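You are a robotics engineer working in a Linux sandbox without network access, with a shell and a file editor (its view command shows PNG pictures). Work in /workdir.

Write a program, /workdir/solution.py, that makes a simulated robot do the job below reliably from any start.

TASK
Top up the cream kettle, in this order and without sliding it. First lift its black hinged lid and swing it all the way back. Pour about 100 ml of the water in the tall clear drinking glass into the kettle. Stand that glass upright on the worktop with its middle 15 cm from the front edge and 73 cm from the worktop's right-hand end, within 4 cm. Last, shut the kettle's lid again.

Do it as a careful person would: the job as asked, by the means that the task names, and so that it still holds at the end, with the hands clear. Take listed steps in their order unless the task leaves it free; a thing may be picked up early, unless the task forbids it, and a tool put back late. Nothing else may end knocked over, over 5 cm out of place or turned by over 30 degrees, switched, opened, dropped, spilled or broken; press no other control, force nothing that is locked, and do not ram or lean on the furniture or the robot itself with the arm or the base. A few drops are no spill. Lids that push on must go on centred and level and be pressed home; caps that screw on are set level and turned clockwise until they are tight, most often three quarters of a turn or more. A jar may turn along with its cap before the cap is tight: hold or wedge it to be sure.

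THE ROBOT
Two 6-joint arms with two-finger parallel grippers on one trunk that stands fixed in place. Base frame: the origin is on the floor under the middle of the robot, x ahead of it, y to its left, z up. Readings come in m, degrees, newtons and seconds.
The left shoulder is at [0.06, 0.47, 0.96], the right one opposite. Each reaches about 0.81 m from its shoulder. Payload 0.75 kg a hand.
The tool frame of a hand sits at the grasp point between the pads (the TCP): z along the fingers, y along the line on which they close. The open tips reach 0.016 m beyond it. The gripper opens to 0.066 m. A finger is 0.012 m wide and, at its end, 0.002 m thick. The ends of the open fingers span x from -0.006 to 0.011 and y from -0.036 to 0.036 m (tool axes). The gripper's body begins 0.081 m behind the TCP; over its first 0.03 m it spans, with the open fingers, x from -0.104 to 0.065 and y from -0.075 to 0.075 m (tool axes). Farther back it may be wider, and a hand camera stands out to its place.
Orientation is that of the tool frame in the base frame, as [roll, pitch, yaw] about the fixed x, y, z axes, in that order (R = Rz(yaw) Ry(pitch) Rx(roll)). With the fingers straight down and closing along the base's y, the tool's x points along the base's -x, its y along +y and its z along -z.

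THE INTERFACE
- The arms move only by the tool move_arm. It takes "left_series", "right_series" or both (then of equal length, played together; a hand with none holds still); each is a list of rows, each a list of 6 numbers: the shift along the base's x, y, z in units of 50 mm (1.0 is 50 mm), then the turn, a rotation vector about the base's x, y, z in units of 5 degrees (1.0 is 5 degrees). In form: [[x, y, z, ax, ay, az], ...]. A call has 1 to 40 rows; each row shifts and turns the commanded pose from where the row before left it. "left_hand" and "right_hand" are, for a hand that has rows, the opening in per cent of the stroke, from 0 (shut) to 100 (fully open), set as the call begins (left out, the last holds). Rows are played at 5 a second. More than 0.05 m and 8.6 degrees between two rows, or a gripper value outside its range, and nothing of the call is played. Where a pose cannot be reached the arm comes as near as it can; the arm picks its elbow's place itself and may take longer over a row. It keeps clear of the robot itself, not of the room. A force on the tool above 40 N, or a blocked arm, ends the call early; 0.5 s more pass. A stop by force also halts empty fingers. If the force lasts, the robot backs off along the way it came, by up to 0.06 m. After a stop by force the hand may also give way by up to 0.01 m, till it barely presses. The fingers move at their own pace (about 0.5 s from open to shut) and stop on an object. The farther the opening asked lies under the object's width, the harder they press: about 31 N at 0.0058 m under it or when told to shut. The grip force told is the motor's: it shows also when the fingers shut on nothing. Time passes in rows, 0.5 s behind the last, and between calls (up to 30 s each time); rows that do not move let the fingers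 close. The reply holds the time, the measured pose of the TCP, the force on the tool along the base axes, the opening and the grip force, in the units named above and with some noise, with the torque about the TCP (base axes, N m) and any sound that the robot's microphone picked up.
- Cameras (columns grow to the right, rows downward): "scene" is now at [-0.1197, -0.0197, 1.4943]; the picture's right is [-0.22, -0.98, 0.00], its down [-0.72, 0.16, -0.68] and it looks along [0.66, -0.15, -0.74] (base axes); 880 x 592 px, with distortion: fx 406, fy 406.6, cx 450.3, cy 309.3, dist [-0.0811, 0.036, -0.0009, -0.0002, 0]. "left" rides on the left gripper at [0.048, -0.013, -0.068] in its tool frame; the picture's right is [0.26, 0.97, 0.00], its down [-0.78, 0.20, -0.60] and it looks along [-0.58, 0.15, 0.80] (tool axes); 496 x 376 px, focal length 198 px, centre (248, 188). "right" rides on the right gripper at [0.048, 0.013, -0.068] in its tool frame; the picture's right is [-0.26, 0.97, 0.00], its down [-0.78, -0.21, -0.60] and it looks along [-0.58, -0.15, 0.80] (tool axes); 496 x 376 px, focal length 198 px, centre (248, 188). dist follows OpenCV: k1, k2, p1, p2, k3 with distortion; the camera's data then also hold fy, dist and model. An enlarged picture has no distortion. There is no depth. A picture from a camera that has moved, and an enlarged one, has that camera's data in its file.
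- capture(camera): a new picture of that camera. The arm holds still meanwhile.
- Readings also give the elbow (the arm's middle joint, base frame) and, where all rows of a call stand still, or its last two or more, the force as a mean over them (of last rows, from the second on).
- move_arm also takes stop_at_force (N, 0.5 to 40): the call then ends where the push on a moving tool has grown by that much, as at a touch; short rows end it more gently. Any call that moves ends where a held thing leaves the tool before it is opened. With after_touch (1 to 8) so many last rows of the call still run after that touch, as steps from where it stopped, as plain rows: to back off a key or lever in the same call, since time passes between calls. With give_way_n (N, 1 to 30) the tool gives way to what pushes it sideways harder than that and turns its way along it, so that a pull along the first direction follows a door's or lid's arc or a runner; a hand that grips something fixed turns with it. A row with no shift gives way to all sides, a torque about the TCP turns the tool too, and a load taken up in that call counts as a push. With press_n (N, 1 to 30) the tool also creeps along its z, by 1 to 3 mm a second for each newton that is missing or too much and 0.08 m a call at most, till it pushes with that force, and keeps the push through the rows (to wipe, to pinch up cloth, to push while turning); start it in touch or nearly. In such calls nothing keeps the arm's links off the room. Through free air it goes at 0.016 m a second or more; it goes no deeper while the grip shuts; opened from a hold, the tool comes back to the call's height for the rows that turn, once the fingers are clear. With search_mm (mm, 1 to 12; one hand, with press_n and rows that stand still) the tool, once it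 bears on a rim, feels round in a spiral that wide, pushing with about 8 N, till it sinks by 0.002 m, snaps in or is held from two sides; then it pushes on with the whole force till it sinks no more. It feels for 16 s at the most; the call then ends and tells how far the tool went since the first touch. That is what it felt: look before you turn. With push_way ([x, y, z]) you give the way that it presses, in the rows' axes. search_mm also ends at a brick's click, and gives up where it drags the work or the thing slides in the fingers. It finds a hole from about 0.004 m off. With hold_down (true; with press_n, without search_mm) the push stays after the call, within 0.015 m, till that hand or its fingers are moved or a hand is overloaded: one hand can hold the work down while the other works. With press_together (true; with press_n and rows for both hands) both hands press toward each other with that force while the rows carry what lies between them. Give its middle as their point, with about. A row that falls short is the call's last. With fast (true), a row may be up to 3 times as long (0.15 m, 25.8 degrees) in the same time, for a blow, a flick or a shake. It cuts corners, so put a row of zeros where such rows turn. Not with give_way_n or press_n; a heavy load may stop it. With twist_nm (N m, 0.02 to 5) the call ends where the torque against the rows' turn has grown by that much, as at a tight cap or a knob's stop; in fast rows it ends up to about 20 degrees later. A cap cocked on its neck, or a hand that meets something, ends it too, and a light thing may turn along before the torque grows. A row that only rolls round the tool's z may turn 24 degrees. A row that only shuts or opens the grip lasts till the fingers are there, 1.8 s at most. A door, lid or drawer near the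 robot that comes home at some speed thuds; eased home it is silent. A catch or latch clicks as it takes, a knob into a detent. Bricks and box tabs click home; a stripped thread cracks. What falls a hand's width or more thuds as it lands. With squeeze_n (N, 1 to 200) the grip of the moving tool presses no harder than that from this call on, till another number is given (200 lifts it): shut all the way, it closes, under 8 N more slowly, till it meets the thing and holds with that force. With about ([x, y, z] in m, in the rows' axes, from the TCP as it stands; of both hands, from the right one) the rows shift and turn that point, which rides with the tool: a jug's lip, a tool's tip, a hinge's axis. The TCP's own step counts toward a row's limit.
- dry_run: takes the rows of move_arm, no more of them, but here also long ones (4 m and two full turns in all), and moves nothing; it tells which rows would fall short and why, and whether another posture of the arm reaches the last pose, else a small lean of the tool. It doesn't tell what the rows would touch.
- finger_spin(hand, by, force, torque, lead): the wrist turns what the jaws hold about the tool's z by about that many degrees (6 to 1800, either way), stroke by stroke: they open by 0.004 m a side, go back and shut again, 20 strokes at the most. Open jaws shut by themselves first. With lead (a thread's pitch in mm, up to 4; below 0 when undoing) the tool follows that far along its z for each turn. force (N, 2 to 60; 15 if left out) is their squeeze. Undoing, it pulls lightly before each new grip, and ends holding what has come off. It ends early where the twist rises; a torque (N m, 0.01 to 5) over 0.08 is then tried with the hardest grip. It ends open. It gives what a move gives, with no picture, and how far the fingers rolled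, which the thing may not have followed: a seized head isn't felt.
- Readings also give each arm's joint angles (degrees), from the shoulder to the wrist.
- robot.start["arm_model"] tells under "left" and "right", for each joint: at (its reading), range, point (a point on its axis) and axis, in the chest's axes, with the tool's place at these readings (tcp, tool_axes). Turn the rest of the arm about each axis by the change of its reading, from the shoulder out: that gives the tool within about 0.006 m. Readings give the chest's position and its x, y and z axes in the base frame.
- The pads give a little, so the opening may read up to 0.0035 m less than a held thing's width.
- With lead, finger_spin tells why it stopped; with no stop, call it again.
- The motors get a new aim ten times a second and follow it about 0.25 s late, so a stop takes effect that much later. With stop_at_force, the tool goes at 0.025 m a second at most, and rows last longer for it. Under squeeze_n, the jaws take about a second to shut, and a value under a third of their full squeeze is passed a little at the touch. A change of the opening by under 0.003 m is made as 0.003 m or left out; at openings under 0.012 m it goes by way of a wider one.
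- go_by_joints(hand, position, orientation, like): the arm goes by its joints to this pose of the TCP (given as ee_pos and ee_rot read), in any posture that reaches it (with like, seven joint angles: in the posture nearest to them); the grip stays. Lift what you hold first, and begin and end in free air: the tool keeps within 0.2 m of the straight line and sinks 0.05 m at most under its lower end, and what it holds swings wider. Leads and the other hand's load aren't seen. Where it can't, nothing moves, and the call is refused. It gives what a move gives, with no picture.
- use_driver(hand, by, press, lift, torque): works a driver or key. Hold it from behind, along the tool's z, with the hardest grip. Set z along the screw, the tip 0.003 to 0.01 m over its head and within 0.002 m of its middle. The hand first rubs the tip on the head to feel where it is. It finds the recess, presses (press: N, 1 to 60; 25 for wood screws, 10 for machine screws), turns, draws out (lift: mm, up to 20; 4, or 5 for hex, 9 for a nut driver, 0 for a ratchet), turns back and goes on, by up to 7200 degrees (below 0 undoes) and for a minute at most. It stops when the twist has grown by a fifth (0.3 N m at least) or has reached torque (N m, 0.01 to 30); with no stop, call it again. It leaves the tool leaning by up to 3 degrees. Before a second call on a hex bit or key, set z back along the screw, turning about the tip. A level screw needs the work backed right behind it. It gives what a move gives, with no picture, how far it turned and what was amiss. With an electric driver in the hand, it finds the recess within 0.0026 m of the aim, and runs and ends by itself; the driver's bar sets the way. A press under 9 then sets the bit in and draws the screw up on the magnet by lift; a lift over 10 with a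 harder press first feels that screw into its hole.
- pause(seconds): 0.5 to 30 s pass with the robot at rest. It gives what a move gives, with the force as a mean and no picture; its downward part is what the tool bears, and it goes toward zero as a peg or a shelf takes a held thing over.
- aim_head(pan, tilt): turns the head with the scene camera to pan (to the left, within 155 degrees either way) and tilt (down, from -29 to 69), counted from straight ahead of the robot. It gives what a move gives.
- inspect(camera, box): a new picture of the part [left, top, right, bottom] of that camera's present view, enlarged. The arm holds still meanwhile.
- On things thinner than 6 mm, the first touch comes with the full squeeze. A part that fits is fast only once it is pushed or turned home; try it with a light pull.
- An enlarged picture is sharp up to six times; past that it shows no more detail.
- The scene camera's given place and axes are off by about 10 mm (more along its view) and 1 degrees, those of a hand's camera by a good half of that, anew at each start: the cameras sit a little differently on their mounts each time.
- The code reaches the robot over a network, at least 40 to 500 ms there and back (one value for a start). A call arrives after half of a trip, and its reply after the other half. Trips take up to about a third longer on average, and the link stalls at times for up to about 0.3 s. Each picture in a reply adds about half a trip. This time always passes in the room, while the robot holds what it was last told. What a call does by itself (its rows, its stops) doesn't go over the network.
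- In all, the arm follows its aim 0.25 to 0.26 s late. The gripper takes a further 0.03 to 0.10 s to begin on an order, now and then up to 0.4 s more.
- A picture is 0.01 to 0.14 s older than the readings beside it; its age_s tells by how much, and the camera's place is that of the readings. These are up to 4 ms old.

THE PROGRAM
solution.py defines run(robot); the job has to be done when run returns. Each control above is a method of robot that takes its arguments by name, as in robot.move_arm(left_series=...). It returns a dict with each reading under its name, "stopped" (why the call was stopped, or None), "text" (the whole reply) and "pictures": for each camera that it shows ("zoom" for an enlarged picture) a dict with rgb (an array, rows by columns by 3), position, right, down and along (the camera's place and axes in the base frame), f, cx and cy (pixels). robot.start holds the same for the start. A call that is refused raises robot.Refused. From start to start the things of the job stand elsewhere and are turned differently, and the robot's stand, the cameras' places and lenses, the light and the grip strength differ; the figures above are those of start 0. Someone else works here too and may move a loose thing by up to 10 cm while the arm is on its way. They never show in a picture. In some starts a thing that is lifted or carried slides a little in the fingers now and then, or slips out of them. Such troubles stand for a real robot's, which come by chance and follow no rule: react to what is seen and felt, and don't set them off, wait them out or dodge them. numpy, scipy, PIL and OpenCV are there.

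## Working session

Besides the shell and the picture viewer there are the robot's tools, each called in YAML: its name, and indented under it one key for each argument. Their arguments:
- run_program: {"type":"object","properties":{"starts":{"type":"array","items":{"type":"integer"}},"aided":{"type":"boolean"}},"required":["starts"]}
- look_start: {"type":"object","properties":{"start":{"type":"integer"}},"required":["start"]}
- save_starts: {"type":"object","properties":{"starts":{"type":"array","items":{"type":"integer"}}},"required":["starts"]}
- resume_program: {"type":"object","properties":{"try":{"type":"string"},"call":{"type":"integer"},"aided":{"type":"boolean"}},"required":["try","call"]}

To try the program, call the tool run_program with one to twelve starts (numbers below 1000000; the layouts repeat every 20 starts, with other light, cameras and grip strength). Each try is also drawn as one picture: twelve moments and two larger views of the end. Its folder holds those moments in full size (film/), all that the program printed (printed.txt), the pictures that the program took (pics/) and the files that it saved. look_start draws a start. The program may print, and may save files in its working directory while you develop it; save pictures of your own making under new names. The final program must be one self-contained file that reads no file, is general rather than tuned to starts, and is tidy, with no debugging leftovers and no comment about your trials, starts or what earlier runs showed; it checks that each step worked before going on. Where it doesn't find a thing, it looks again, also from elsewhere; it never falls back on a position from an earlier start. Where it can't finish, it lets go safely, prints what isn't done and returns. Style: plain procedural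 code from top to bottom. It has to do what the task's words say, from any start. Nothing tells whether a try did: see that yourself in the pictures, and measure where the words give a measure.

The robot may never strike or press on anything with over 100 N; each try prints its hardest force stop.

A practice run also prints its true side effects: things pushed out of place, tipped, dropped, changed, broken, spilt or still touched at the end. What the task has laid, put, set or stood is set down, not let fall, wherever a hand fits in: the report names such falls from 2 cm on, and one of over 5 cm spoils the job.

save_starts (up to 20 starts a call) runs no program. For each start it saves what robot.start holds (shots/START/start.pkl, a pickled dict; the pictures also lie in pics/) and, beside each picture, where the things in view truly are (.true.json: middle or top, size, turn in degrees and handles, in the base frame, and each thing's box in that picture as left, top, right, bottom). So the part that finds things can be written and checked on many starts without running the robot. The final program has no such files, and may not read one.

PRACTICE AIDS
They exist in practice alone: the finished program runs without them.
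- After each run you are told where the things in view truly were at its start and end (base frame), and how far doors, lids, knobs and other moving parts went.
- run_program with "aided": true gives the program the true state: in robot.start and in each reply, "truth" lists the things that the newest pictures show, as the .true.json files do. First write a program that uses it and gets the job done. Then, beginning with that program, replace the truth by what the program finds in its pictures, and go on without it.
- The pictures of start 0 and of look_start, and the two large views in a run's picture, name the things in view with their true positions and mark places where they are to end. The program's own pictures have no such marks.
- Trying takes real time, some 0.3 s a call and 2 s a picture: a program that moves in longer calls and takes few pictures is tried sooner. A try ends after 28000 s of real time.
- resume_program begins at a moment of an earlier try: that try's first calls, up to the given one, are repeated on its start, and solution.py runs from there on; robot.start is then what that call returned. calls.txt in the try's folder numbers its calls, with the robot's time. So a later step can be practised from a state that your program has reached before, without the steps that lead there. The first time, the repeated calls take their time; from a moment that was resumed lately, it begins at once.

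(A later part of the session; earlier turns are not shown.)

```bash
cd /workdir && python3 -c "
import json,pickle,numpy as np
for s in range(20):
    t=json.load(open(f'shots/{s}/pics/000_scene.true.json'))['things']
    d=pickle.load(open(f'shots/{s}/start.pkl','rb'))
    print('---',s,d['head pan, tilt'],d['pictures']['scene']['position'],d['pictures']['scene']['f'],d['chest position'],d['right_ee_pos'])
    for x in t:
        x.pop('box',None)
        print('  ',x)
"
python3 -c "
from PIL import Image
for k in range(5):
    W=Image.new('RGB',(1760,1184))
    for i in range(4):
        W.paste(Image.open(f'/workdir/shots/{k*4+i}/pics/000_scene.png'),((i%2)*880,(i//2)*592))
    W.save(f'/workdir/pics/m{k}.png')
"
```

```text
--- 0 [-12.7, 47.5] [-0.1197 -0.0197  1.4943] 406.0 [-0.0001, 0.0002, 0.9601] [0.3007, -0.4706, 1.1584]
   {'name': 'kettle lid', 'centre': [0.438, -0.089, 1.109], 'handles': [[0.432, -0.104, 1.132]], 'moves': 'turns', 'axis': [-0.93, 0.38, 0.0], 'pivot': [0.46, -0.035, 1.109], 'now': -0.0, 'shut_open': [0.0, 82.0]}
   {'name': 'tall glass', 'centre': [0.45, -0.25, 0.985], 'size': [0.064, 0.062, 0.15], 'yaw': -62.0, 'tilt': 0, 'foot_top_z': [0.91, 1.06]}
   {'name': 'kettle', 'centre': [0.449, -0.063, 1.008], 'size': [0.219, 0.156, 0.196], 'yaw': 68.0, 'tilt': 0, 'foot_top_z': [0.91, 1.106], 'handles': [[0.484, 0.024, 1.023]]}
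   {'name': 'deep worktop', 'top': [0.67, 0.12, 0.91], 'size': [1.36, 0.7], 'yaw': -90.0}
   {'name': 'dirty teaspoon', 'centre': [0.6, 0.34, 0.917], 'size': [0.14, 0.029, 0.014], 'yaw': -78.0, 'tilt': 0, 'foot_top_z': [0.91, 0.924], 'handles': [[0.596, 0.359, 0.917]]}
--- 1 [-22.2, 48.0] [-0.1247 -0.0337  1.4937] 487.8 [0.0001, 0.0001, 0.9598] [0.3005, -0.4705, 1.158]
   {'name': 'kettle lid', 'centre': [0.432, -0.031, 1.109], 'handles': [[0.426, -0.016, 1.132]], 'moves': 'turns', 'axis': [0.94, 0.34, 0.0], 'pivot': [0.451, -0.086, 1.109], 'now': -0.0, 'shut_open': [0.0, 82.0]}
   {'name': 'tall glass', 'centre': [0.346, -0.356, 0.985], 'size': [0.064, 0.062, 0.15], 'yaw': 45.0, 'tilt': 0, 'foot_top_z': [0.91, 1.06]}
   {'name': 'kettle', 'centre': [0.441, -0.058, 1.008], 'size': [0.219, 0.156, 0.196], 'yaw': -70.0, 'tilt': 0, 'foot_top_z': [0.91, 1.106], 'handles': [[0.473, -0.146, 1.023]]}
   {'name': 'deep worktop', 'top': [0.62, 0.12, 0.91], 'size': [1.36, 0.7], 'yaw': -90.0}
   {'name': 'dirty teaspoon', 'centre': [0.55, 0.34, 0.917], 'size': [0.14, 0.029, 0.014], 'yaw': -78.0, 'tilt': 0, 'foot_top_z': [0.91, 0.924], 'handles': [[0.546, 0.359, 0.917]]}
   {'name': 'dirty cereal bowl', 'centre': [0.652, 0.482, 0.95], 'size': [0.15, 0.148, 0.068], 'yaw': -90.0, 'tilt': 0, 'foot_top_z': [0.916, 0.984]}
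   {'name': 'kettle switch', 'centre': [0.358, -0.113, 0.932], 'handles': [[0.355, -0.117, 0.936]], 'moves': 'turns', 'axis': [0.76, -0.65, 0.0], 'pivot': [0.383, -0.083, 0.932], 'now': -0.0, 'shut_open': [0.0, 14.0]}
   {'name': 'dirty side plate', 'centre': [0.655, 0.485, 0.92], 'size': [0.2, 0.197, 0.02], 'yaw': -50.0, 'tilt': 0, 'foot_top_z': [0.91, 0.93]}
   {'name': 'dish towel', 'centre': [0.645, -0.372, 0.914], 'corners': [[0.779, -0.533, 0.913], [0.767, -0.199, 0.914], [0.511, -0.21, 0.913], [0.521, -0.544, 0.913]], 'top_z': 0.927, 'own_corners': [[0.511, -0.21, 0.913], [0.521, -0.544, 0.913], [0.779, -0.533, 0.913], [0.767, -0.199, 0.914]], 'lies_open': 0.99}
   {'name': 'cutlery drawer', 'centre': [0.443, 0.534, 0.748], 'handles': [[0.23, 0.534, 0.768]], 'moves': 'slides', 'axis': [-1.0, 0.0, 0.0], 'now': 0.0, 'shut_open': [0.0, 0.4]}
   {'name': 'dirty mug', 'centre': [0.665, 0.325, 0.957], 'size': [0.116, 0.078, 0.095], 'yaw': -140.0, 'tilt': 0, 'foot_top_z': [0.91, 1.005], 'handles': [[0.624, 0.291, 0.965]]}
--- 2 [-6.2, 34.7] [-0.107  -0.0108  1.5158] 401.9 [0.0001, -0.0001, 0.9601] [0.3005, -0.4698, 1.1586]
   {'name': 'kettle lid', 'centre': [0.423, 0.02, 1.109], 'handles': [[0.408, 0.026, 1.132]], 'moves': 'turns', 'axis': [0.4, 0.91, 0.0], 'pivot': [0.476, -0.004, 1.109], 'now': -0.0, 'shut_open': [0.0, 82.0]}
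   {'name': 'tall glass', 'centre': [0.411, -0.327, 0.985], 'size': [0.064, 0.062, 0.15], 'yaw': -132.0, 'tilt': 0, 'foot_top_z': [0.91, 1.06]}
   {'name': 'kettle', 'centre': [0.449, 0.008, 1.008], 'size': [0.219, 0.156, 0.196], 'yaw': -24.0, 'tilt': 0, 'foot_top_z': [0.91, 1.106], 'handles': [[0.534, -0.029, 1.023]]}
   {'name': 'deep worktop', 'top': [0.62, 0.17, 0.91], 'size': [1.36, 0.7], 'yaw': -90.0}
   {'name': 'dirty teaspoon', 'centre': [0.55, 0.39, 0.917], 'size': [0.14, 0.029, 0.014], 'yaw': -78.0, 'tilt': 0, 'foot_top_z': [0.91, 0.924], 'handles': [[0.546, 0.409, 0.917]]}
   {'name': 'dirty cereal bowl', 'centre': [0.652, 0.532, 0.95], 'size': [0.15, 0.148, 0.068], 'yaw': -90.0, 'tilt': 0, 'foot_top_z': [0.916, 0.984]}
   {'name': 'dirty side plate', 'centre': [0.655, 0.535, 0.92], 'size': [0.2, 0.197, 0.02], 'yaw': -50.0, 'tilt': 0, 'foot_top_z': [0.91, 0.93]}
   {'name': 'dirty mug', 'centre': [0.665, 0.375, 0.957], 'size': [0.116, 0.078, 0.095], 'yaw': -140.0, 'tilt': 0, 'foot_top_z': [0.91, 1.005], 'handles': [[0.624, 0.341, 0.965]]}
   {'name': 'dish towel', 'centre': [0.645, -0.322, 0.914], 'corners': [[0.779, -0.483, 0.913], [0.767, -0.149, 0.914], [0.511, -0.16, 0.913], [0.521, -0.494, 0.913]], 'top_z': 0.927, 'own_corners': [[0.511, -0.16, 0.913], [0.521, -0.494, 0.913], [0.779, -0.483, 0.913], [0.767, -0.149, 0.914]], 'lies_open': 0.99}
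   {'name': 'cutlery drawer', 'centre': [0.443, 0.584, 0.748], 'handles': [[0.23, 0.584, 0.768]], 'moves': 'slides', 'axis': [-1.0, 0.0, 0.0], 'now': 0.0, 'shut_open': [0.0, 0.4]}
--- 3 [-16.6, 37.5] [-0.1125 -0.0281  1.5108] 451.5 [-0.0, -0.0001, 0.96] [0.3003, -0.4701, 1.1584]
   {'name': 'kettle lid', 'centre': [0.498, -0.052, 1.109], 'handles': [[0.513, -0.048, 1.132]], 'moves': 'turns', 'axis': [0.26, -0.97, 0.0], 'pivot': [0.442, -0.067, 1.109], 'now': -0.0, 'shut_open': [0.0, 82.0]}
   {'name': 'tall glass', 'centre': [0.461, -0.372, 0.985], 'size': [0.064, 0.062, 0.15], 'yaw': -24.0, 'tilt': 0, 'foot_top_z': [0.91, 1.06]}
   {'name': 'kettle', 'centre': [0.471, -0.059, 1.008], 'size': [0.219, 0.156, 0.196], 'yaw': -165.0, 'tilt': 0, 'foot_top_z': [0.91, 1.106], 'handles': [[0.38, -0.083, 1.023]]}
   {'name': 'deep worktop', 'top': [0.72, 0.12, 0.91], 'size': [1.36, 0.7], 'yaw': -90.0}
--- 4 [-9.8, 51.3] [-0.123  -0.0145  1.4887] 425.0 [0.0002, 0.0, 0.9599] [0.3, -0.4706, 1.1583]
   {'name': 'kettle lid', 'centre': [0.361, -0.028, 1.109], 'handles': [[0.346, -0.036, 1.132]], 'moves': 'turns', 'axis': [-0.45, 0.89, 0.0], 'pivot': [0.413, -0.002, 1.109], 'now': -0.0, 'shut_open': [0.0, 82.0]}
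   {'name': 'tall glass', 'centre': [0.358, -0.194, 0.985], 'size': [0.064, 0.062, 0.15], 'yaw': -79.0, 'tilt': 0, 'foot_top_z': [0.91, 1.06]}
   {'name': 'kettle', 'centre': [0.386, -0.016, 1.008], 'size': [0.219, 0.156, 0.196], 'yaw': 27.0, 'tilt': 0, 'foot_top_z': [0.91, 1.106], 'handles': [[0.47, 0.026, 1.023]]}
   {'name': 'deep worktop', 'top': [0.62, 0.17, 0.91], 'size': [1.36, 0.7], 'yaw': -90.0}
   {'name': 'dirty teaspoon', 'centre': [0.55, 0.39, 0.917], 'size': [0.14, 0.029, 0.014], 'yaw': -78.0, 'tilt': 0, 'foot_top_z': [0.91, 0.924], 'handles': [[0.546, 0.409, 0.917]]}
   {'name': 'dirty cereal bowl', 'centre': [0.652, 0.532, 0.95], 'size': [0.15, 0.148, 0.068], 'yaw': -90.0, 'tilt': 0, 'foot_top_z': [0.916, 0.984]}
   {'name': 'dirty side plate', 'centre': [0.655, 0.535, 0.92], 'size': [0.2, 0.197, 0.02], 'yaw': -50.0, 'tilt': 0, 'foot_top_z': [0.91, 0.93]}
   {'name': 'dirty mug', 'centre': [0.665, 0.375, 0.957], 'size': [0.116, 0.078, 0.095], 'yaw': -140.0, 'tilt': 0, 'foot_top_z': [0.91, 1.005], 'handles': [[0.624, 0.341, 0.965]]}
   {'name': 'dish towel', 'centre': [0.645, -0.322, 0.914], 'corners': [[0.779, -0.483, 0.913], [0.767, -0.149, 0.914], [0.511, -0.16, 0.913], [0.521, -0.494, 0.913]], 'top_z': 0.927, 'own_corners': [[0.511, -0.16, 0.913], [0.521, -0.494, 0.913], [0.779, -0.483, 0.913], [0.767, -0.149, 0.914]], 'lies_open': 0.99}
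   {'name': 'cutlery drawer', 'centre': [0.443, 0.584, 0.748], 'handles': [[0.23, 0.584, 0.768]], 'moves': 'slides', 'axis': [-1.0, 0.0, 0.0], 'now': 0.0, 'shut_open': [0.0, 0.4]}
--- 5 [-27.9, 44.4] [-0.1252 -0.0434  1.4994] 401.2 [-0.0, 0.0002, 0.9602] [0.3006, -0.4702, 1.1582]
   {'name': 'kettle lid', 'centre': [0.454, -0.046, 1.109], 'handles': [[0.459, -0.031, 1.132]], 'moves': 'turns', 'axis': [0.95, -0.3, 0.0], 'pivot': [0.437, -0.102, 1.109], 'now': -0.0, 'shut_open': [0.0, 82.0]}
   {'name': 'tall glass', 'centre': [0.421, -0.308, 0.985], 'size': [0.064, 0.062, 0.15], 'yaw': 40.0, 'tilt': 0, 'foot_top_z': [0.91, 1.06]}
   {'name': 'kettle', 'centre': [0.446, -0.073, 1.008], 'size': [0.219, 0.156, 0.196], 'yaw': -107.0, 'tilt': 0, 'foot_top_z': [0.91, 1.106], 'handles': [[0.418, -0.162, 1.023]]}
   {'name': 'deep worktop', 'top': [0.67, 0.12, 0.91], 'size': [1.36, 0.7], 'yaw': -90.0}
   {'name': 'dirty teaspoon', 'centre': [0.6, 0.34, 0.917], 'size': [0.14, 0.029, 0.014], 'yaw': -78.0, 'tilt': 0, 'foot_top_z': [0.91, 0.924], 'handles': [[0.596, 0.359, 0.917]]}
--- 6 [-20.0, 40.8] [-0.1169 -0.0329  1.5053] 390.5 [-0.0, -0.0, 0.9599] [0.3008, -0.4697, 1.1583]
   {'name': 'kettle lid', 'centre': [0.473, -0.065, 1.109], 'handles': [[0.458, -0.072, 1.132]], 'moves': 'turns', 'axis': [-0.35, 0.94, 0.0], 'pivot': [0.528, -0.045, 1.109], 'now': -0.0, 'shut_open': [0.0, 82.0]}
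   {'name': 'tall glass', 'centre': [0.509, -0.27, 0.985], 'size': [0.064, 0.062, 0.15], 'yaw': 173.0, 'tilt': 0, 'foot_top_z': [0.91, 1.06]}
   {'name': 'kettle', 'centre': [0.499, -0.056, 1.008], 'size': [0.219, 0.156, 0.196], 'yaw': 21.0, 'tilt': 0, 'foot_top_z': [0.91, 1.106], 'handles': [[0.587, -0.023, 1.023]]}
   {'name': 'deep worktop', 'top': [0.72, 0.12, 0.91], 'size': [1.36, 0.7], 'yaw': -90.0}
--- 7 [-19.9, 53.6] [-0.1294 -0.028   1.4852] 485.5 [-0.0001, 0.0001, 0.9601] [0.3005, -0.4707, 1.1589]
   {'name': 'kettle lid', 'centre': [0.325, -0.091, 1.109], 'handles': [[0.327, -0.107, 1.132]], 'moves': 'turns', 'axis': [-1.0, -0.04, 0.0], 'pivot': [0.324, -0.033, 1.109], 'now': -0.0, 'shut_open': [0.0, 82.0]}
   {'name': 'tall glass', 'centre': [0.369, -0.283, 0.985], 'size': [0.064, 0.062, 0.15], 'yaw': 127.0, 'tilt': 0, 'foot_top_z': [0.91, 1.06]}
   {'name': 'kettle', 'centre': [0.325, -0.063, 1.008], 'size': [0.219, 0.156, 0.196], 'yaw': 92.0, 'tilt': 0, 'foot_top_z': [0.91, 1.106], 'handles': [[0.321, 0.031, 1.023]]}
   {'name': 'deep worktop', 'top': [0.62, 0.12, 0.91], 'size': [1.36, 0.7], 'yaw': -90.0}
   {'name': 'dirty teaspoon', 'centre': [0.55, 0.34, 0.917], 'size': [0.14, 0.029, 0.014], 'yaw': -78.0, 'tilt': 0, 'foot_top_z': [0.91, 0.924], 'handles': [[0.546, 0.359, 0.917]]}
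   {'name': 'dirty cereal bowl', 'centre': [0.652, 0.482, 0.95], 'size': [0.15, 0.148, 0.068], 'yaw': -90.0, 'tilt': 0, 'foot_top_z': [0.916, 0.984]}
   {'name': 'dirty side plate', 'centre': [0.655, 0.485, 0.92], 'size': [0.2, 0.197, 0.02], 'yaw': -50.0, 'tilt': 0, 'foot_top_z': [0.91, 0.93]}
   {'name': 'dish towel', 'centre': [0.645, -0.372, 0.914], 'corners': [[0.779, -0.533, 0.913], [0.767, -0.199, 0.914], [0.511, -0.21, 0.913], [0.521, -0.544, 0.913]], 'top_z': 0.927, 'own_corners': [[0.511, -0.21, 0.913], [0.521, -0.544, 0.913], [0.779, -0.533, 0.913], [0.767, -0.199, 0.914]], 'lies_open': 0.99}
   {'name': 'cutlery drawer', 'centre': [0.443, 0.534, 0.748], 'handles': [[0.23, 0.534, 0.768]], 'moves': 'slides', 'axis': [-1.0, 0.0, 0.0], 'now': 0.0, 'shut_open': [0.0, 0.4]}
   {'name': 'dirty mug', 'centre': [0.665, 0.325, 0.957], 'size': [0.116, 0.078, 0.095], 'yaw': -140.0, 'tilt': 0, 'foot_top_z': [0.91, 1.005], 'handles': [[0.624, 0.291, 0.965]]}
--- 8 [-20.6, 44.3] [-0.1202 -0.0326  1.4994] 500.7 [0.0, 0.0001, 0.96] [0.3006, -0.4698, 1.1584]
   {'name': 'kettle lid', 'centre': [0.407, -0.102, 1.109], 'handles': [[0.392, -0.108, 1.132]], 'moves': 'turns', 'axis': [-0.35, 0.94, 0.0], 'pivot': [0.462, -0.083, 1.109], 'now': -0.0, 'shut_open': [0.0, 82.0]}
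   {'name': 'tall glass', 'centre': [0.474, -0.349, 0.985], 'size': [0.064, 0.062, 0.15], 'yaw': 32.0, 'tilt': 0, 'foot_top_z': [0.91, 1.06]}
   {'name': 'kettle', 'centre': [0.433, -0.093, 1.008], 'size': [0.219, 0.156, 0.196], 'yaw': 20.0, 'tilt': 0, 'foot_top_z': [0.91, 1.106], 'handles': [[0.521, -0.061, 1.023]]}
   {'name': 'deep worktop', 'top': [0.67, 0.07, 0.91], 'size': [1.36, 0.7], 'yaw': -90.0}
   {'name': 'dirty teaspoon', 'centre': [0.6, 0.29, 0.917], 'size': [0.14, 0.029, 0.014], 'yaw': -78.0, 'tilt': 0, 'foot_top_z': [0.91, 0.924], 'handles': [[0.596, 0.309, 0.917]]}
--- 9 [-18.8, 38.0] [-0.1141 -0.0316  1.5099] 422.0 [0.0001, -0.0, 0.96] [0.3005, -0.47, 1.1579]
   {'name': 'kettle lid', 'centre': [0.352, -0.121, 1.109], 'handles': [[0.337, -0.127, 1.132]], 'moves': 'turns', 'axis': [-0.32, 0.95, 0.0], 'pivot': [0.407, -0.103, 1.109], 'now': -0.0, 'shut_open': [0.0, 82.0]}
   {'name': 'tall glass', 'centre': [0.337, -0.304, 0.985], 'size': [0.064, 0.062, 0.15], 'yaw': 91.0, 'tilt': 0, 'foot_top_z': [0.91, 1.06]}
   {'name': 'kettle', 'centre': [0.379, -0.113, 1.008], 'size': [0.219, 0.156, 0.196], 'yaw': 19.0, 'tilt': 0, 'foot_top_z': [0.91, 1.106], 'handles': [[0.467, -0.083, 1.023]]}
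   {'name': 'deep worktop', 'top': [0.62, 0.12, 0.91], 'size': [1.36, 0.7], 'yaw': -90.0}
   {'name': 'dirty teaspoon', 'centre': [0.55, 0.34, 0.917], 'size': [0.14, 0.029, 0.014], 'yaw': -78.0, 'tilt': 0, 'foot_top_z': [0.91, 0.924], 'handles': [[0.546, 0.359, 0.917]]}
   {'name': 'dirty cereal bowl', 'centre': [0.652, 0.482, 0.95], 'size': [0.15, 0.148, 0.068], 'yaw': -90.0, 'tilt': 0, 'foot_top_z': [0.916, 0.984]}
   {'name': 'dirty side plate', 'centre': [0.655, 0.485, 0.92], 'size': [0.2, 0.197, 0.02], 'yaw': -50.0, 'tilt': 0, 'foot_top_z': [0.91, 0.93]}
   {'name': 'dish towel', 'centre': [0.645, -0.372, 0.914], 'corners': [[0.779, -0.533, 0.913], [0.767, -0.199, 0.914], [0.511, -0.21, 0.913], [0.521, -0.544, 0.913]], 'top_z': 0.927, 'own_corners': [[0.511, -0.21, 0.913], [0.521, -0.544, 0.913], [0.779, -0.533, 0.913], [0.767, -0.199, 0.914]], 'lies_open': 0.99}
   {'name': 'cutlery drawer', 'centre': [0.443, 0.534, 0.748], 'handles': [[0.23, 0.534, 0.768]], 'moves': 'slides', 'axis': [-1.0, 0.0, 0.0], 'now': 0.0, 'shut_open': [0.0, 0.4]}
   {'name': 'dirty mug', 'centre': [0.665, 0.325, 0.957], 'size': [0.116, 0.078, 0.095], 'yaw': -140.0, 'tilt': 0, 'foot_top_z': [0.91, 1.005], 'handles': [[0.624, 0.291, 0.965]]}
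--- 10 [-22.1, 42.5] [-0.1195 -0.0354  1.5025] 430.9 [0.0001, 0.0, 0.96] [0.3005, -0.4705, 1.1586]
   {'name': 'kettle lid', 'centre': [0.39, -0.022, 1.109], 'handles': [[0.402, -0.033, 1.132]], 'moves': 'turns', 'axis': [-0.74, -0.68, 0.0], 'pivot': [0.351, 0.021, 1.109], 'now': -0.0, 'shut_open': [0.0, 82.0]}
   {'name': 'tall glass', 'centre': [0.356, -0.307, 0.985], 'size': [0.064, 0.062, 0.15], 'yaw': -4.0, 'tilt': 0, 'foot_top_z': [0.91, 1.06]}
   {'name': 'kettle', 'centre': [0.372, -0.001, 1.008], 'size': [0.219, 0.156, 0.196], 'yaw': 133.0, 'tilt': 0, 'foot_top_z': [0.91, 1.106], 'handles': [[0.308, 0.068, 1.023]]}
   {'name': 'deep worktop', 'top': [0.62, 0.17, 0.91], 'size': [1.36, 0.7], 'yaw': -90.0}
   {'name': 'dirty teaspoon', 'centre': [0.55, 0.39, 0.917], 'size': [0.14, 0.029, 0.014], 'yaw': -78.0, 'tilt': 0, 'foot_top_z': [0.91, 0.924], 'handles': [[0.546, 0.409, 0.917]]}
   {'name': 'dirty cereal bowl', 'centre': [0.652, 0.532, 0.95], 'size': [0.15, 0.148, 0.068], 'yaw': -90.0, 'tilt': 0, 'foot_top_z': [0.916, 0.984]}
   {'name': 'dirty side plate', 'centre': [0.655, 0.535, 0.92], 'size': [0.2, 0.197, 0.02], 'yaw': -50.0, 'tilt': 0, 'foot_top_z': [0.91, 0.93]}
   {'name': 'dirty mug', 'centre': [0.665, 0.375, 0.957], 'size': [0.116, 0.078, 0.095], 'yaw': -140.0, 'tilt': 0, 'foot_top_z': [0.91, 1.005], 'handles': [[0.624, 0.341, 0.965]]}
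   {'name': 'dish towel', 'centre': [0.645, -0.322, 0.914], 'corners': [[0.779, -0.483, 0.913], [0.767, -0.149, 0.914], [0.511, -0.16, 0.913], [0.521, -0.494, 0.913]], 'top_z': 0.927, 'own_corners': [[0.511, -0.16, 0.913], [0.521, -0.494, 0.913], [0.779, -0.483, 0.913], [0.767, -0.149, 0.914]], 'lies_open': 0.99}
   {'name': 'cutlery drawer', 'centre': [0.443, 0.584, 0.748], 'handles': [[0.23, 0.584, 0.768]], 'moves': 'slides', 'axis': [-1.0, 0.0, 0.0], 'now': 0.0, 'shut_open': [0.0, 0.4]}
--- 11 [-6.0, 34.2] [-0.1066 -0.0105  1.5165] 447.4 [-0.0, -0.0, 0.96] [0.3005, -0.4703, 1.1581]
   {'name': 'kettle lid', 'centre': [0.429, 0.046, 1.109], 'handles': [[0.432, 0.061, 1.132]], 'moves': 'turns', 'axis': [0.97, -0.25, 0.0], 'pivot': [0.414, -0.011, 1.109], 'now': -0.0, 'shut_open': [0.0, 82.0]}
   {'name': 'tall glass', 'centre': [0.396, -0.256, 0.985], 'size': [0.064, 0.062, 0.15], 'yaw': 114.0, 'tilt': 0, 'foot_top_z': [0.91, 1.06]}
   {'name': 'kettle', 'centre': [0.421, 0.019, 1.008], 'size': [0.219, 0.156, 0.196], 'yaw': -104.0, 'tilt': 0, 'foot_top_z': [0.91, 1.106], 'handles': [[0.398, -0.072, 1.023]]}
   {'name': 'deep worktop', 'top': [0.62, 0.17, 0.91], 'size': [1.36, 0.7], 'yaw': -90.0}
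   {'name': 'dirty teaspoon', 'centre': [0.55, 0.39, 0.917], 'size': [0.14, 0.029, 0.014], 'yaw': -78.0, 'tilt': 0, 'foot_top_z': [0.91, 0.924], 'handles': [[0.546, 0.409, 0.917]]}
   {'name': 'dirty cereal bowl', 'centre': [0.652, 0.532, 0.95], 'size': [0.15, 0.148, 0.068], 'yaw': -90.0, 'tilt': 0, 'foot_top_z': [0.916, 0.984]}
   {'name': 'dirty side plate', 'centre': [0.655, 0.535, 0.92], 'size': [0.2, 0.197, 0.02], 'yaw': -50.0, 'tilt': 0, 'foot_top_z': [0.91, 0.93]}
   {'name': 'dirty mug', 'centre': [0.665, 0.375, 0.957], 'size': [0.116, 0.078, 0.095], 'yaw': -140.0, 'tilt': 0, 'foot_top_z': [0.91, 1.005], 'handles': [[0.624, 0.341, 0.965]]}
   {'name': 'dish towel', 'centre': [0.645, -0.322, 0.914], 'corners': [[0.779, -0.483, 0.913], [0.767, -0.149, 0.914], [0.511, -0.16, 0.913], [0.521, -0.494, 0.913]], 'top_z': 0.927, 'own_corners': [[0.511, -0.16, 0.913], [0.521, -0.494, 0.913], [0.779, -0.483, 0.913], [0.767, -0.149, 0.914]], 'lies_open': 0.99}
   {'name': 'cutlery drawer', 'centre': [0.443, 0.584, 0.748], 'handles': [[0.23, 0.584, 0.768]], 'moves': 'slides', 'axis': [-1.0, 0.0, 0.0], 'now': 0.0, 'shut_open': [0.0, 0.4]}
--- 12 [-10.9, 36.4] [-0.1093 -0.0187  1.5128] 470.3 [-0.0, 0.0, 0.96] [0.3004, -0.4698, 1.1584]
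   {'name': 'kettle lid', 'centre': [0.486, -0.086, 1.109], 'handles': [[0.484, -0.102, 1.132]], 'moves': 'turns', 'axis': [-0.98, 0.19, 0.0], 'pivot': [0.498, -0.029, 1.109], 'now': -0.0, 'shut_open': [0.0, 82.0]}
   {'name': 'tall glass', 'centre': [0.527, -0.349, 0.985], 'size': [0.064, 0.062, 0.15], 'yaw': 56.0, 'tilt': 0, 'foot_top_z': [0.91, 1.06]}
   {'name': 'kettle', 'centre': [0.492, -0.058, 1.008], 'size': [0.219, 0.156, 0.196], 'yaw': 79.0, 'tilt': 0, 'foot_top_z': [0.91, 1.106], 'handles': [[0.509, 0.034, 1.023]]}
   {'name': 'deep worktop', 'top': [0.72, 0.12, 0.91], 'size': [1.36, 0.7], 'yaw': -90.0}
--- 13 [-15.8, 50.9] [-0.1246 -0.0233  1.4892] 410.4 [-0.0001, 0.0002, 0.96] [0.3004, -0.4696, 1.158]
   {'name': 'kettle lid', 'centre': [0.451, 0.044, 1.109], 'handles': [[0.466, 0.051, 1.132]], 'moves': 'turns', 'axis': [0.41, -0.91, 0.0], 'pivot': [0.398, 0.021, 1.109], 'now': -0.0, 'shut_open': [0.0, 82.0]}
   {'name': 'tall glass', 'centre': [0.413, -0.167, 0.985], 'size': [0.064, 0.062, 0.15], 'yaw': 175.0, 'tilt': 0, 'foot_top_z': [0.91, 1.06]}
   {'name': 'kettle', 'centre': [0.425, 0.033, 1.008], 'size': [0.219, 0.156, 0.196], 'yaw': -156.0, 'tilt': 0, 'foot_top_z': [0.91, 1.106], 'handles': [[0.34, -0.005, 1.023]]}
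   {'name': 'deep worktop', 'top': [0.62, 0.17, 0.91], 'size': [1.36, 0.7], 'yaw': -90.0}
   {'name': 'dirty teaspoon', 'centre': [0.55, 0.39, 0.917], 'size': [0.14, 0.029, 0.014], 'yaw': -78.0, 'tilt': 0, 'foot_top_z': [0.91, 0.924], 'handles': [[0.546, 0.409, 0.917]]}
   {'name': 'dirty cereal bowl', 'centre': [0.652, 0.532, 0.95], 'size': [0.15, 0.148, 0.068], 'yaw': -90.0, 'tilt': 0, 'foot_top_z': [0.916, 0.984]}
   {'name': 'kettle switch', 'centre': [0.364, 0.112, 0.932], 'handles': [[0.36, 0.115, 0.936]], 'moves': 'turns', 'axis': [-0.59, -0.81, 0.0], 'pivot': [0.396, 0.089, 0.932], 'now': -0.0, 'shut_open': [0.0, 14.0]}
   {'name': 'dirty side plate', 'centre': [0.655, 0.535, 0.92], 'size': [0.2, 0.197, 0.02], 'yaw': -50.0, 'tilt': 0, 'foot_top_z': [0.91, 0.93]}
   {'name': 'dirty mug', 'centre': [0.665, 0.375, 0.957], 'size': [0.116, 0.078, 0.095], 'yaw': -140.0, 'tilt': 0, 'foot_top_z': [0.91, 1.005], 'handles': [[0.624, 0.341, 0.965]]}
   {'name': 'cutlery drawer', 'centre': [0.443, 0.584, 0.748], 'handles': [[0.23, 0.584, 0.768]], 'moves': 'slides', 'axis': [-1.0, 0.0, 0.0], 'now': 0.0, 'shut_open': [0.0, 0.4]}
   {'name': 'dish towel', 'centre': [0.645, -0.322, 0.914], 'corners': [[0.779, -0.483, 0.913], [0.767, -0.149, 0.914], [0.511, -0.16, 0.913], [0.521, -0.494, 0.913]], 'top_z': 0.927, 'own_corners': [[0.511, -0.16, 0.913], [0.521, -0.494, 0.913], [0.779, -0.483, 0.913], [0.767, -0.149, 0.914]], 'lies_open': 0.99}
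--- 14 [-12.8, 36.1] [-0.1098 -0.0221  1.5133] 432.9 [-0.0, -0.0001, 0.96] [0.3007, -0.4704, 1.1586]
   {'name': 'kettle lid', 'centre': [0.47, -0.05, 1.109], 'handles': [[0.472, -0.066, 1.132]], 'moves': 'turns', 'axis': [-1.0, -0.1, 0.0], 'pivot': [0.465, 0.008, 1.109], 'now': -0.0, 'shut_open': [0.0, 82.0]}
   {'name': 'tall glass', 'centre': [0.437, -0.324, 0.985], 'size': [0.064, 0.062, 0.15], 'yaw': 154.0, 'tilt': 0, 'foot_top_z': [0.91, 1.06]}
   {'name': 'kettle', 'centre': [0.468, -0.022, 1.008], 'size': [0.219, 0.156, 0.196], 'yaw': 96.0, 'tilt': 0, 'foot_top_z': [0.91, 1.106], 'handles': [[0.459, 0.071, 1.023]]}
   {'name': 'deep worktop', 'top': [0.67, 0.17, 0.91], 'size': [1.36, 0.7], 'yaw': -90.0}
   {'name': 'dirty teaspoon', 'centre': [0.6, 0.39, 0.917], 'size': [0.14, 0.029, 0.014], 'yaw': -78.0, 'tilt': 0, 'foot_top_z': [0.91, 0.924], 'handles': [[0.596, 0.409, 0.917]]}
--- 15 [-9.8, 43.2] [-0.1146 -0.0159  1.5012] 460.1 [0.0001, 0.0001, 0.96] [0.3002, -0.4699, 1.1584]
   {'name': 'kettle lid', 'centre': [0.529, -0.014, 1.109], 'handles': [[0.533, -0.029, 1.132]], 'moves': 'turns', 'axis': [-0.97, -0.25, 0.0], 'pivot': [0.515, 0.043, 1.109], 'now': -0.0, 'shut_open': [0.0, 82.0]}
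   {'name': 'tall glass', 'centre': [0.431, -0.24, 0.985], 'size': [0.064, 0.062, 0.15], 'yaw': -126.0, 'tilt': 0, 'foot_top_z': [0.91, 1.06]}
   {'name': 'kettle', 'centre': [0.522, 0.013, 1.008], 'size': [0.219, 0.156, 0.196], 'yaw': 104.0, 'tilt': 0, 'foot_top_z': [0.91, 1.106], 'handles': [[0.499, 0.104, 1.023]]}
   {'name': 'deep worktop', 'top': [0.72, 0.17, 0.91], 'size': [1.36, 0.7], 'yaw': -90.0}
   {'name': 'dirty teaspoon', 'centre': [0.65, 0.39, 0.917], 'size': [0.14, 0.029, 0.014], 'yaw': -78.0, 'tilt': 0, 'foot_top_z': [0.91, 0.924], 'handles': [[0.646, 0.409, 0.917]]}
--- 16 [-8.1, 35.9] [-0.1082 -0.014   1.5136] 462.8 [0.0, -0.0, 0.9601] [0.3007, -0.4699, 1.1583]
   {'name': 'kettle lid', 'centre': [0.538, -0.007, 1.109], 'handles': [[0.55, 0.004, 1.132]], 'moves': 'turns', 'axis': [0.62, -0.79, 0.0], 'pivot': [0.492, -0.042, 1.109], 'now': -0.0, 'shut_open': [0.0, 82.0]}
   {'name': 'tall glass', 'centre': [0.507, -0.236, 0.985], 'size': [0.064, 0.062, 0.15], 'yaw': -1.0, 'tilt': 0, 'foot_top_z': [0.91, 1.06]}
   {'name': 'kettle', 'centre': [0.515, -0.023, 1.008], 'size': [0.219, 0.156, 0.196], 'yaw': -142.0, 'tilt': 0, 'foot_top_z': [0.91, 1.106], 'handles': [[0.442, -0.081, 1.023]]}
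   {'name': 'deep worktop', 'top': [0.72, 0.12, 0.91], 'size': [1.36, 0.7], 'yaw': -90.0}
--- 17 [-15.2, 40.4] [-0.1141 -0.0252  1.506 ] 457.8 [0.0, -0.0001, 0.96] [0.3005, -0.4697, 1.1587]
   {'name': 'kettle lid', 'centre': [0.551, -0.072, 1.109], 'handles': [[0.563, -0.083, 1.132]], 'moves': 'turns', 'axis': [-0.71, -0.7, 0.0], 'pivot': [0.511, -0.03, 1.109], 'now': -0.0, 'shut_open': [0.0, 82.0]}
   {'name': 'tall glass', 'centre': [0.479, -0.24, 0.985], 'size': [0.064, 0.062, 0.15], 'yaw': -89.0, 'tilt': 0, 'foot_top_z': [0.91, 1.06]}
   {'name': 'kettle', 'centre': [0.532, -0.052, 1.008], 'size': [0.219, 0.156, 0.196], 'yaw': 135.0, 'tilt': 0, 'foot_top_z': [0.91, 1.106], 'handles': [[0.466, 0.015, 1.023]]}
   {'name': 'deep worktop', 'top': [0.72, 0.12, 0.91], 'size': [1.36, 0.7], 'yaw': -90.0}
--- 18 [-10.5, 40.3] [-0.1114 -0.0177  1.5054] 421.8 [-0.0003, -0.0001, 0.96] [0.3005, -0.4696, 1.1579]
   {'name': 'kettle lid', 'centre': [0.368, -0.029, 1.109], 'handles': [[0.362, -0.044, 1.132]], 'moves': 'turns', 'axis': [-0.93, 0.37, 0.0], 'pivot': [0.39, 0.025, 1.109], 'now': -0.0, 'shut_open': [0.0, 82.0]}
   {'name': 'tall glass', 'centre': [0.395, -0.234, 0.985], 'size': [0.064, 0.062, 0.15], 'yaw': -166.0, 'tilt': 0, 'foot_top_z': [0.91, 1.06]}
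   {'name': 'kettle', 'centre': [0.379, -0.003, 1.008], 'size': [0.219, 0.156, 0.196], 'yaw': 68.0, 'tilt': 0, 'foot_top_z': [0.91, 1.106], 'handles': [[0.414, 0.084, 1.023]]}
   {'name': 'deep worktop', 'top': [0.62, 0.17, 0.91], 'size': [1.36, 0.7], 'yaw': -90.0}
   {'name': 'dirty teaspoon', 'centre': [0.55, 0.39, 0.917], 'size': [0.14, 0.029, 0.014], 'yaw': -78.0, 'tilt': 0, 'foot_top_z': [0.91, 0.924], 'handles': [[0.546, 0.409, 0.917]]}
   {'name': 'dirty cereal bowl', 'centre': [0.652, 0.532, 0.95], 'size': [0.15, 0.148, 0.068], 'yaw': -90.0, 'tilt': 0, 'foot_top_z': [0.916, 0.984]}
   {'name': 'dirty side plate', 'centre': [0.655, 0.535, 0.92], 'size': [0.2, 0.197, 0.02], 'yaw': -50.0, 'tilt': 0, 'foot_top_z': [0.91, 0.93]}
   {'name': 'dirty mug', 'centre': [0.665, 0.375, 0.957], 'size': [0.116, 0.078, 0.095], 'yaw': -140.0, 'tilt': 0, 'foot_top_z': [0.91, 1.005], 'handles': [[0.624, 0.341, 0.965]]}
   {'name': 'cutlery drawer', 'centre': [0.443, 0.584, 0.748], 'handles': [[0.23, 0.584, 0.768]], 'moves': 'slides', 'axis': [-1.0, 0.0, 0.0], 'now': 0.0, 'shut_open': [0.0, 0.4]}
   {'name': 'dish towel', 'centre': [0.645, -0.322, 0.914], 'corners': [[0.779, -0.483, 0.913], [0.767, -0.149, 0.914], [0.511, -0.16, 0.913], [0.521, -0.494, 0.913]], 'top_z': 0.927, 'own_corners': [[0.511, -0.16, 0.913], [0.521, -0.494, 0.913], [0.779, -0.483, 0.913], [0.767, -0.149, 0.914]], 'lies_open': 0.99}
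--- 19 [-11.4, 41.6] [-0.1137 -0.0189  1.504 ] 416.5 [-0.0001, -0.0001, 0.9598] [0.3007, -0.4703, 1.1586]
   {'name': 'kettle lid', 'centre': [0.453, -0.033, 1.109], 'handles': [[0.454, -0.017, 1.132]], 'moves': 'turns', 'axis': [1.0, -0.09, 0.0], 'pivot': [0.447, -0.091, 1.109], 'now': -0.0, 'shut_open': [0.0, 82.0]}
   {'name': 'tall glass', 'centre': [0.463, -0.306, 0.985], 'size': [0.064, 0.062, 0.15], 'yaw': 67.0, 'tilt': 0, 'foot_top_z': [0.91, 1.06]}
   {'name': 'kettle', 'centre': [0.45, -0.061, 1.008], 'size': [0.219, 0.156, 0.196], 'yaw': -95.0, 'tilt': 0, 'foot_top_z': [0.91, 1.106], 'handles': [[0.441, -0.154, 1.023]]}
   {'name': 'deep worktop', 'top': [0.72, 0.12, 0.91], 'size': [1.36, 0.7], 'yaw': -90.0}
```

View /workdir/pics/m0.png

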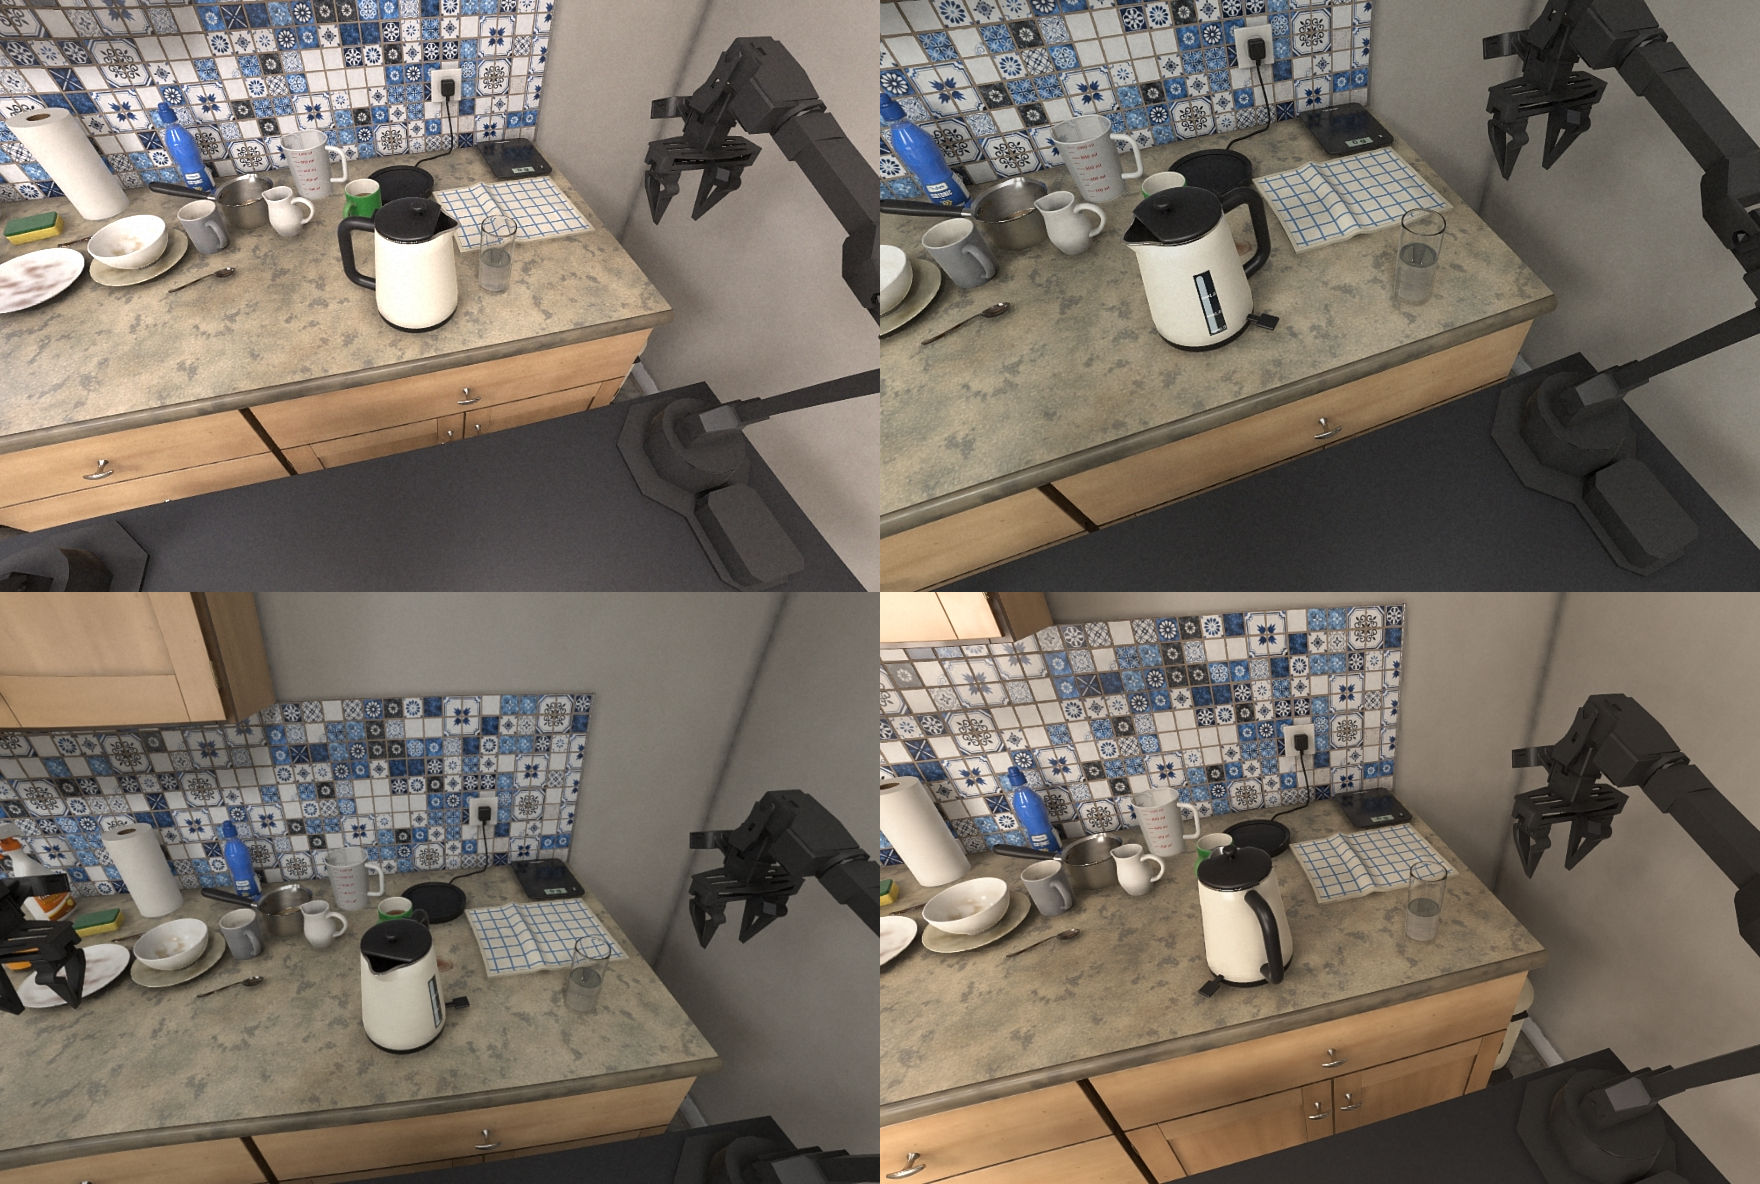

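View /workdir/pics/m1.png

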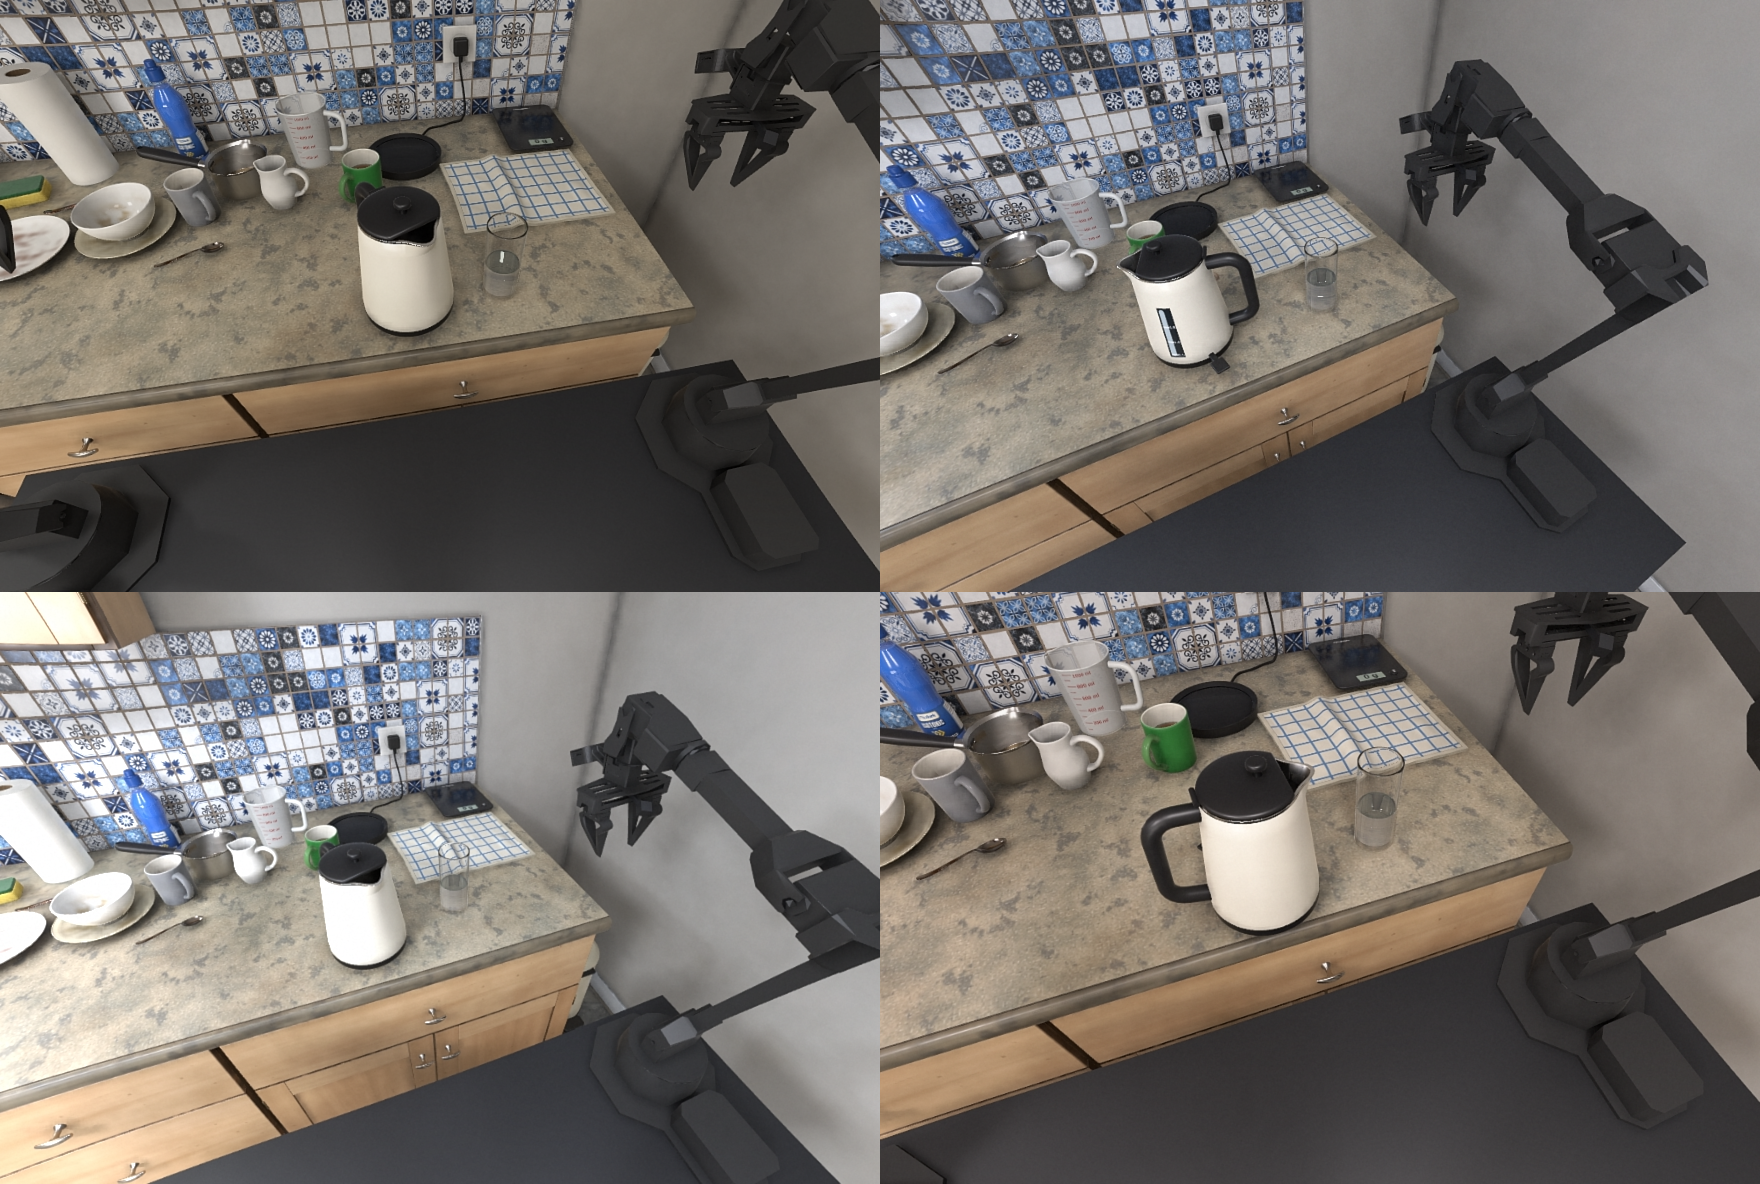

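```bash
cd /workdir && cat > solution.py <<'EOF'
import numpy as np
def run(robot):
    s=robot.start
    for t in s['truth'] if isinstance(s['truth'],list) else s['truth']['things']:
        print(t)
        if t['name'] in('kettle lid','tall glass','kettle'):
            b=t['box']; cx=(b[0]+b[2])/2; cy=(b[1]+b[3])/2; h=max(b[2]-b[0],b[3]-b[1])*0.65
            r=robot.inspect(camera='scene',box=[int(cx-h),int(cy-h),int(cx+h),int(cy+h)])
            print(r['text']); 
            for c,p in r['pictures'].items(): print(c,{a:(b if a!='rgb' else b.shape) for a,b in p.items()})
    r=robot.move_arm(right_series=[[0,0,0.5,0,0,0]])
    print(r['text']); print(r.keys(), r['pictures'].keys())
    r=robot.dry_run(right_series=[[10,0,0.5,0,0,0]])
    print(r['text']); print(r.keys())
    print([a for a in dir(robot) if not a.startswith('_')])
EOF
cat > geo.py <<'EOF'
import numpy as np, cv2, pickle, json
def rays(p,uv):
    uv=np.asarray(uv,float).reshape(-1,2)
    K=np.array([[p['f'],0,p['cx']],[0,p.get('fy',p['f']),p['cy']],[0,0,1]])
    d=np.asarray(p.get('dist',np.zeros(5)),float)
    n=cv2.undistortPoints(uv.reshape(-1,1,2),K,d).reshape(-1,2)
    return n[:,:1]*np.array(p['right'])+n[:,1:]*np.array(p['down'])+np.array(p['along'])
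def onplane(p,uv,z):
    r=rays(p,uv); o=np.array(p['position'])
    return o+r*((z-o[2])/r[:,2])[:,None]
EOF
python3 -c "
from geo import *
p=pickle.load(open('shots/0/start.pkl','rb'))['pictures']['scene']
print(onplane(p,[[671,310],[300,390],[0,438],[560,170],[301,320]],0.91))
p=pickle.load(open('shots/1/start.pkl','rb'))['pictures']['scene']
print(onplane(p,[[1557-880,296],[10,520]],0.91))
"
```

```text
[[ 0.30350805 -0.56585418  0.91      ]
 [ 0.27943292  0.14761726  0.91      ]
 [ 0.29050917  0.60883601  0.91      ]
 [ 0.86608889 -0.56863509  0.91      ]
 [ 0.43831902  0.14900991  0.91      ]]
[[ 0.24610941 -0.59676471  0.91      ]
 [ 0.24713976  0.38457465  0.91      ]]
```

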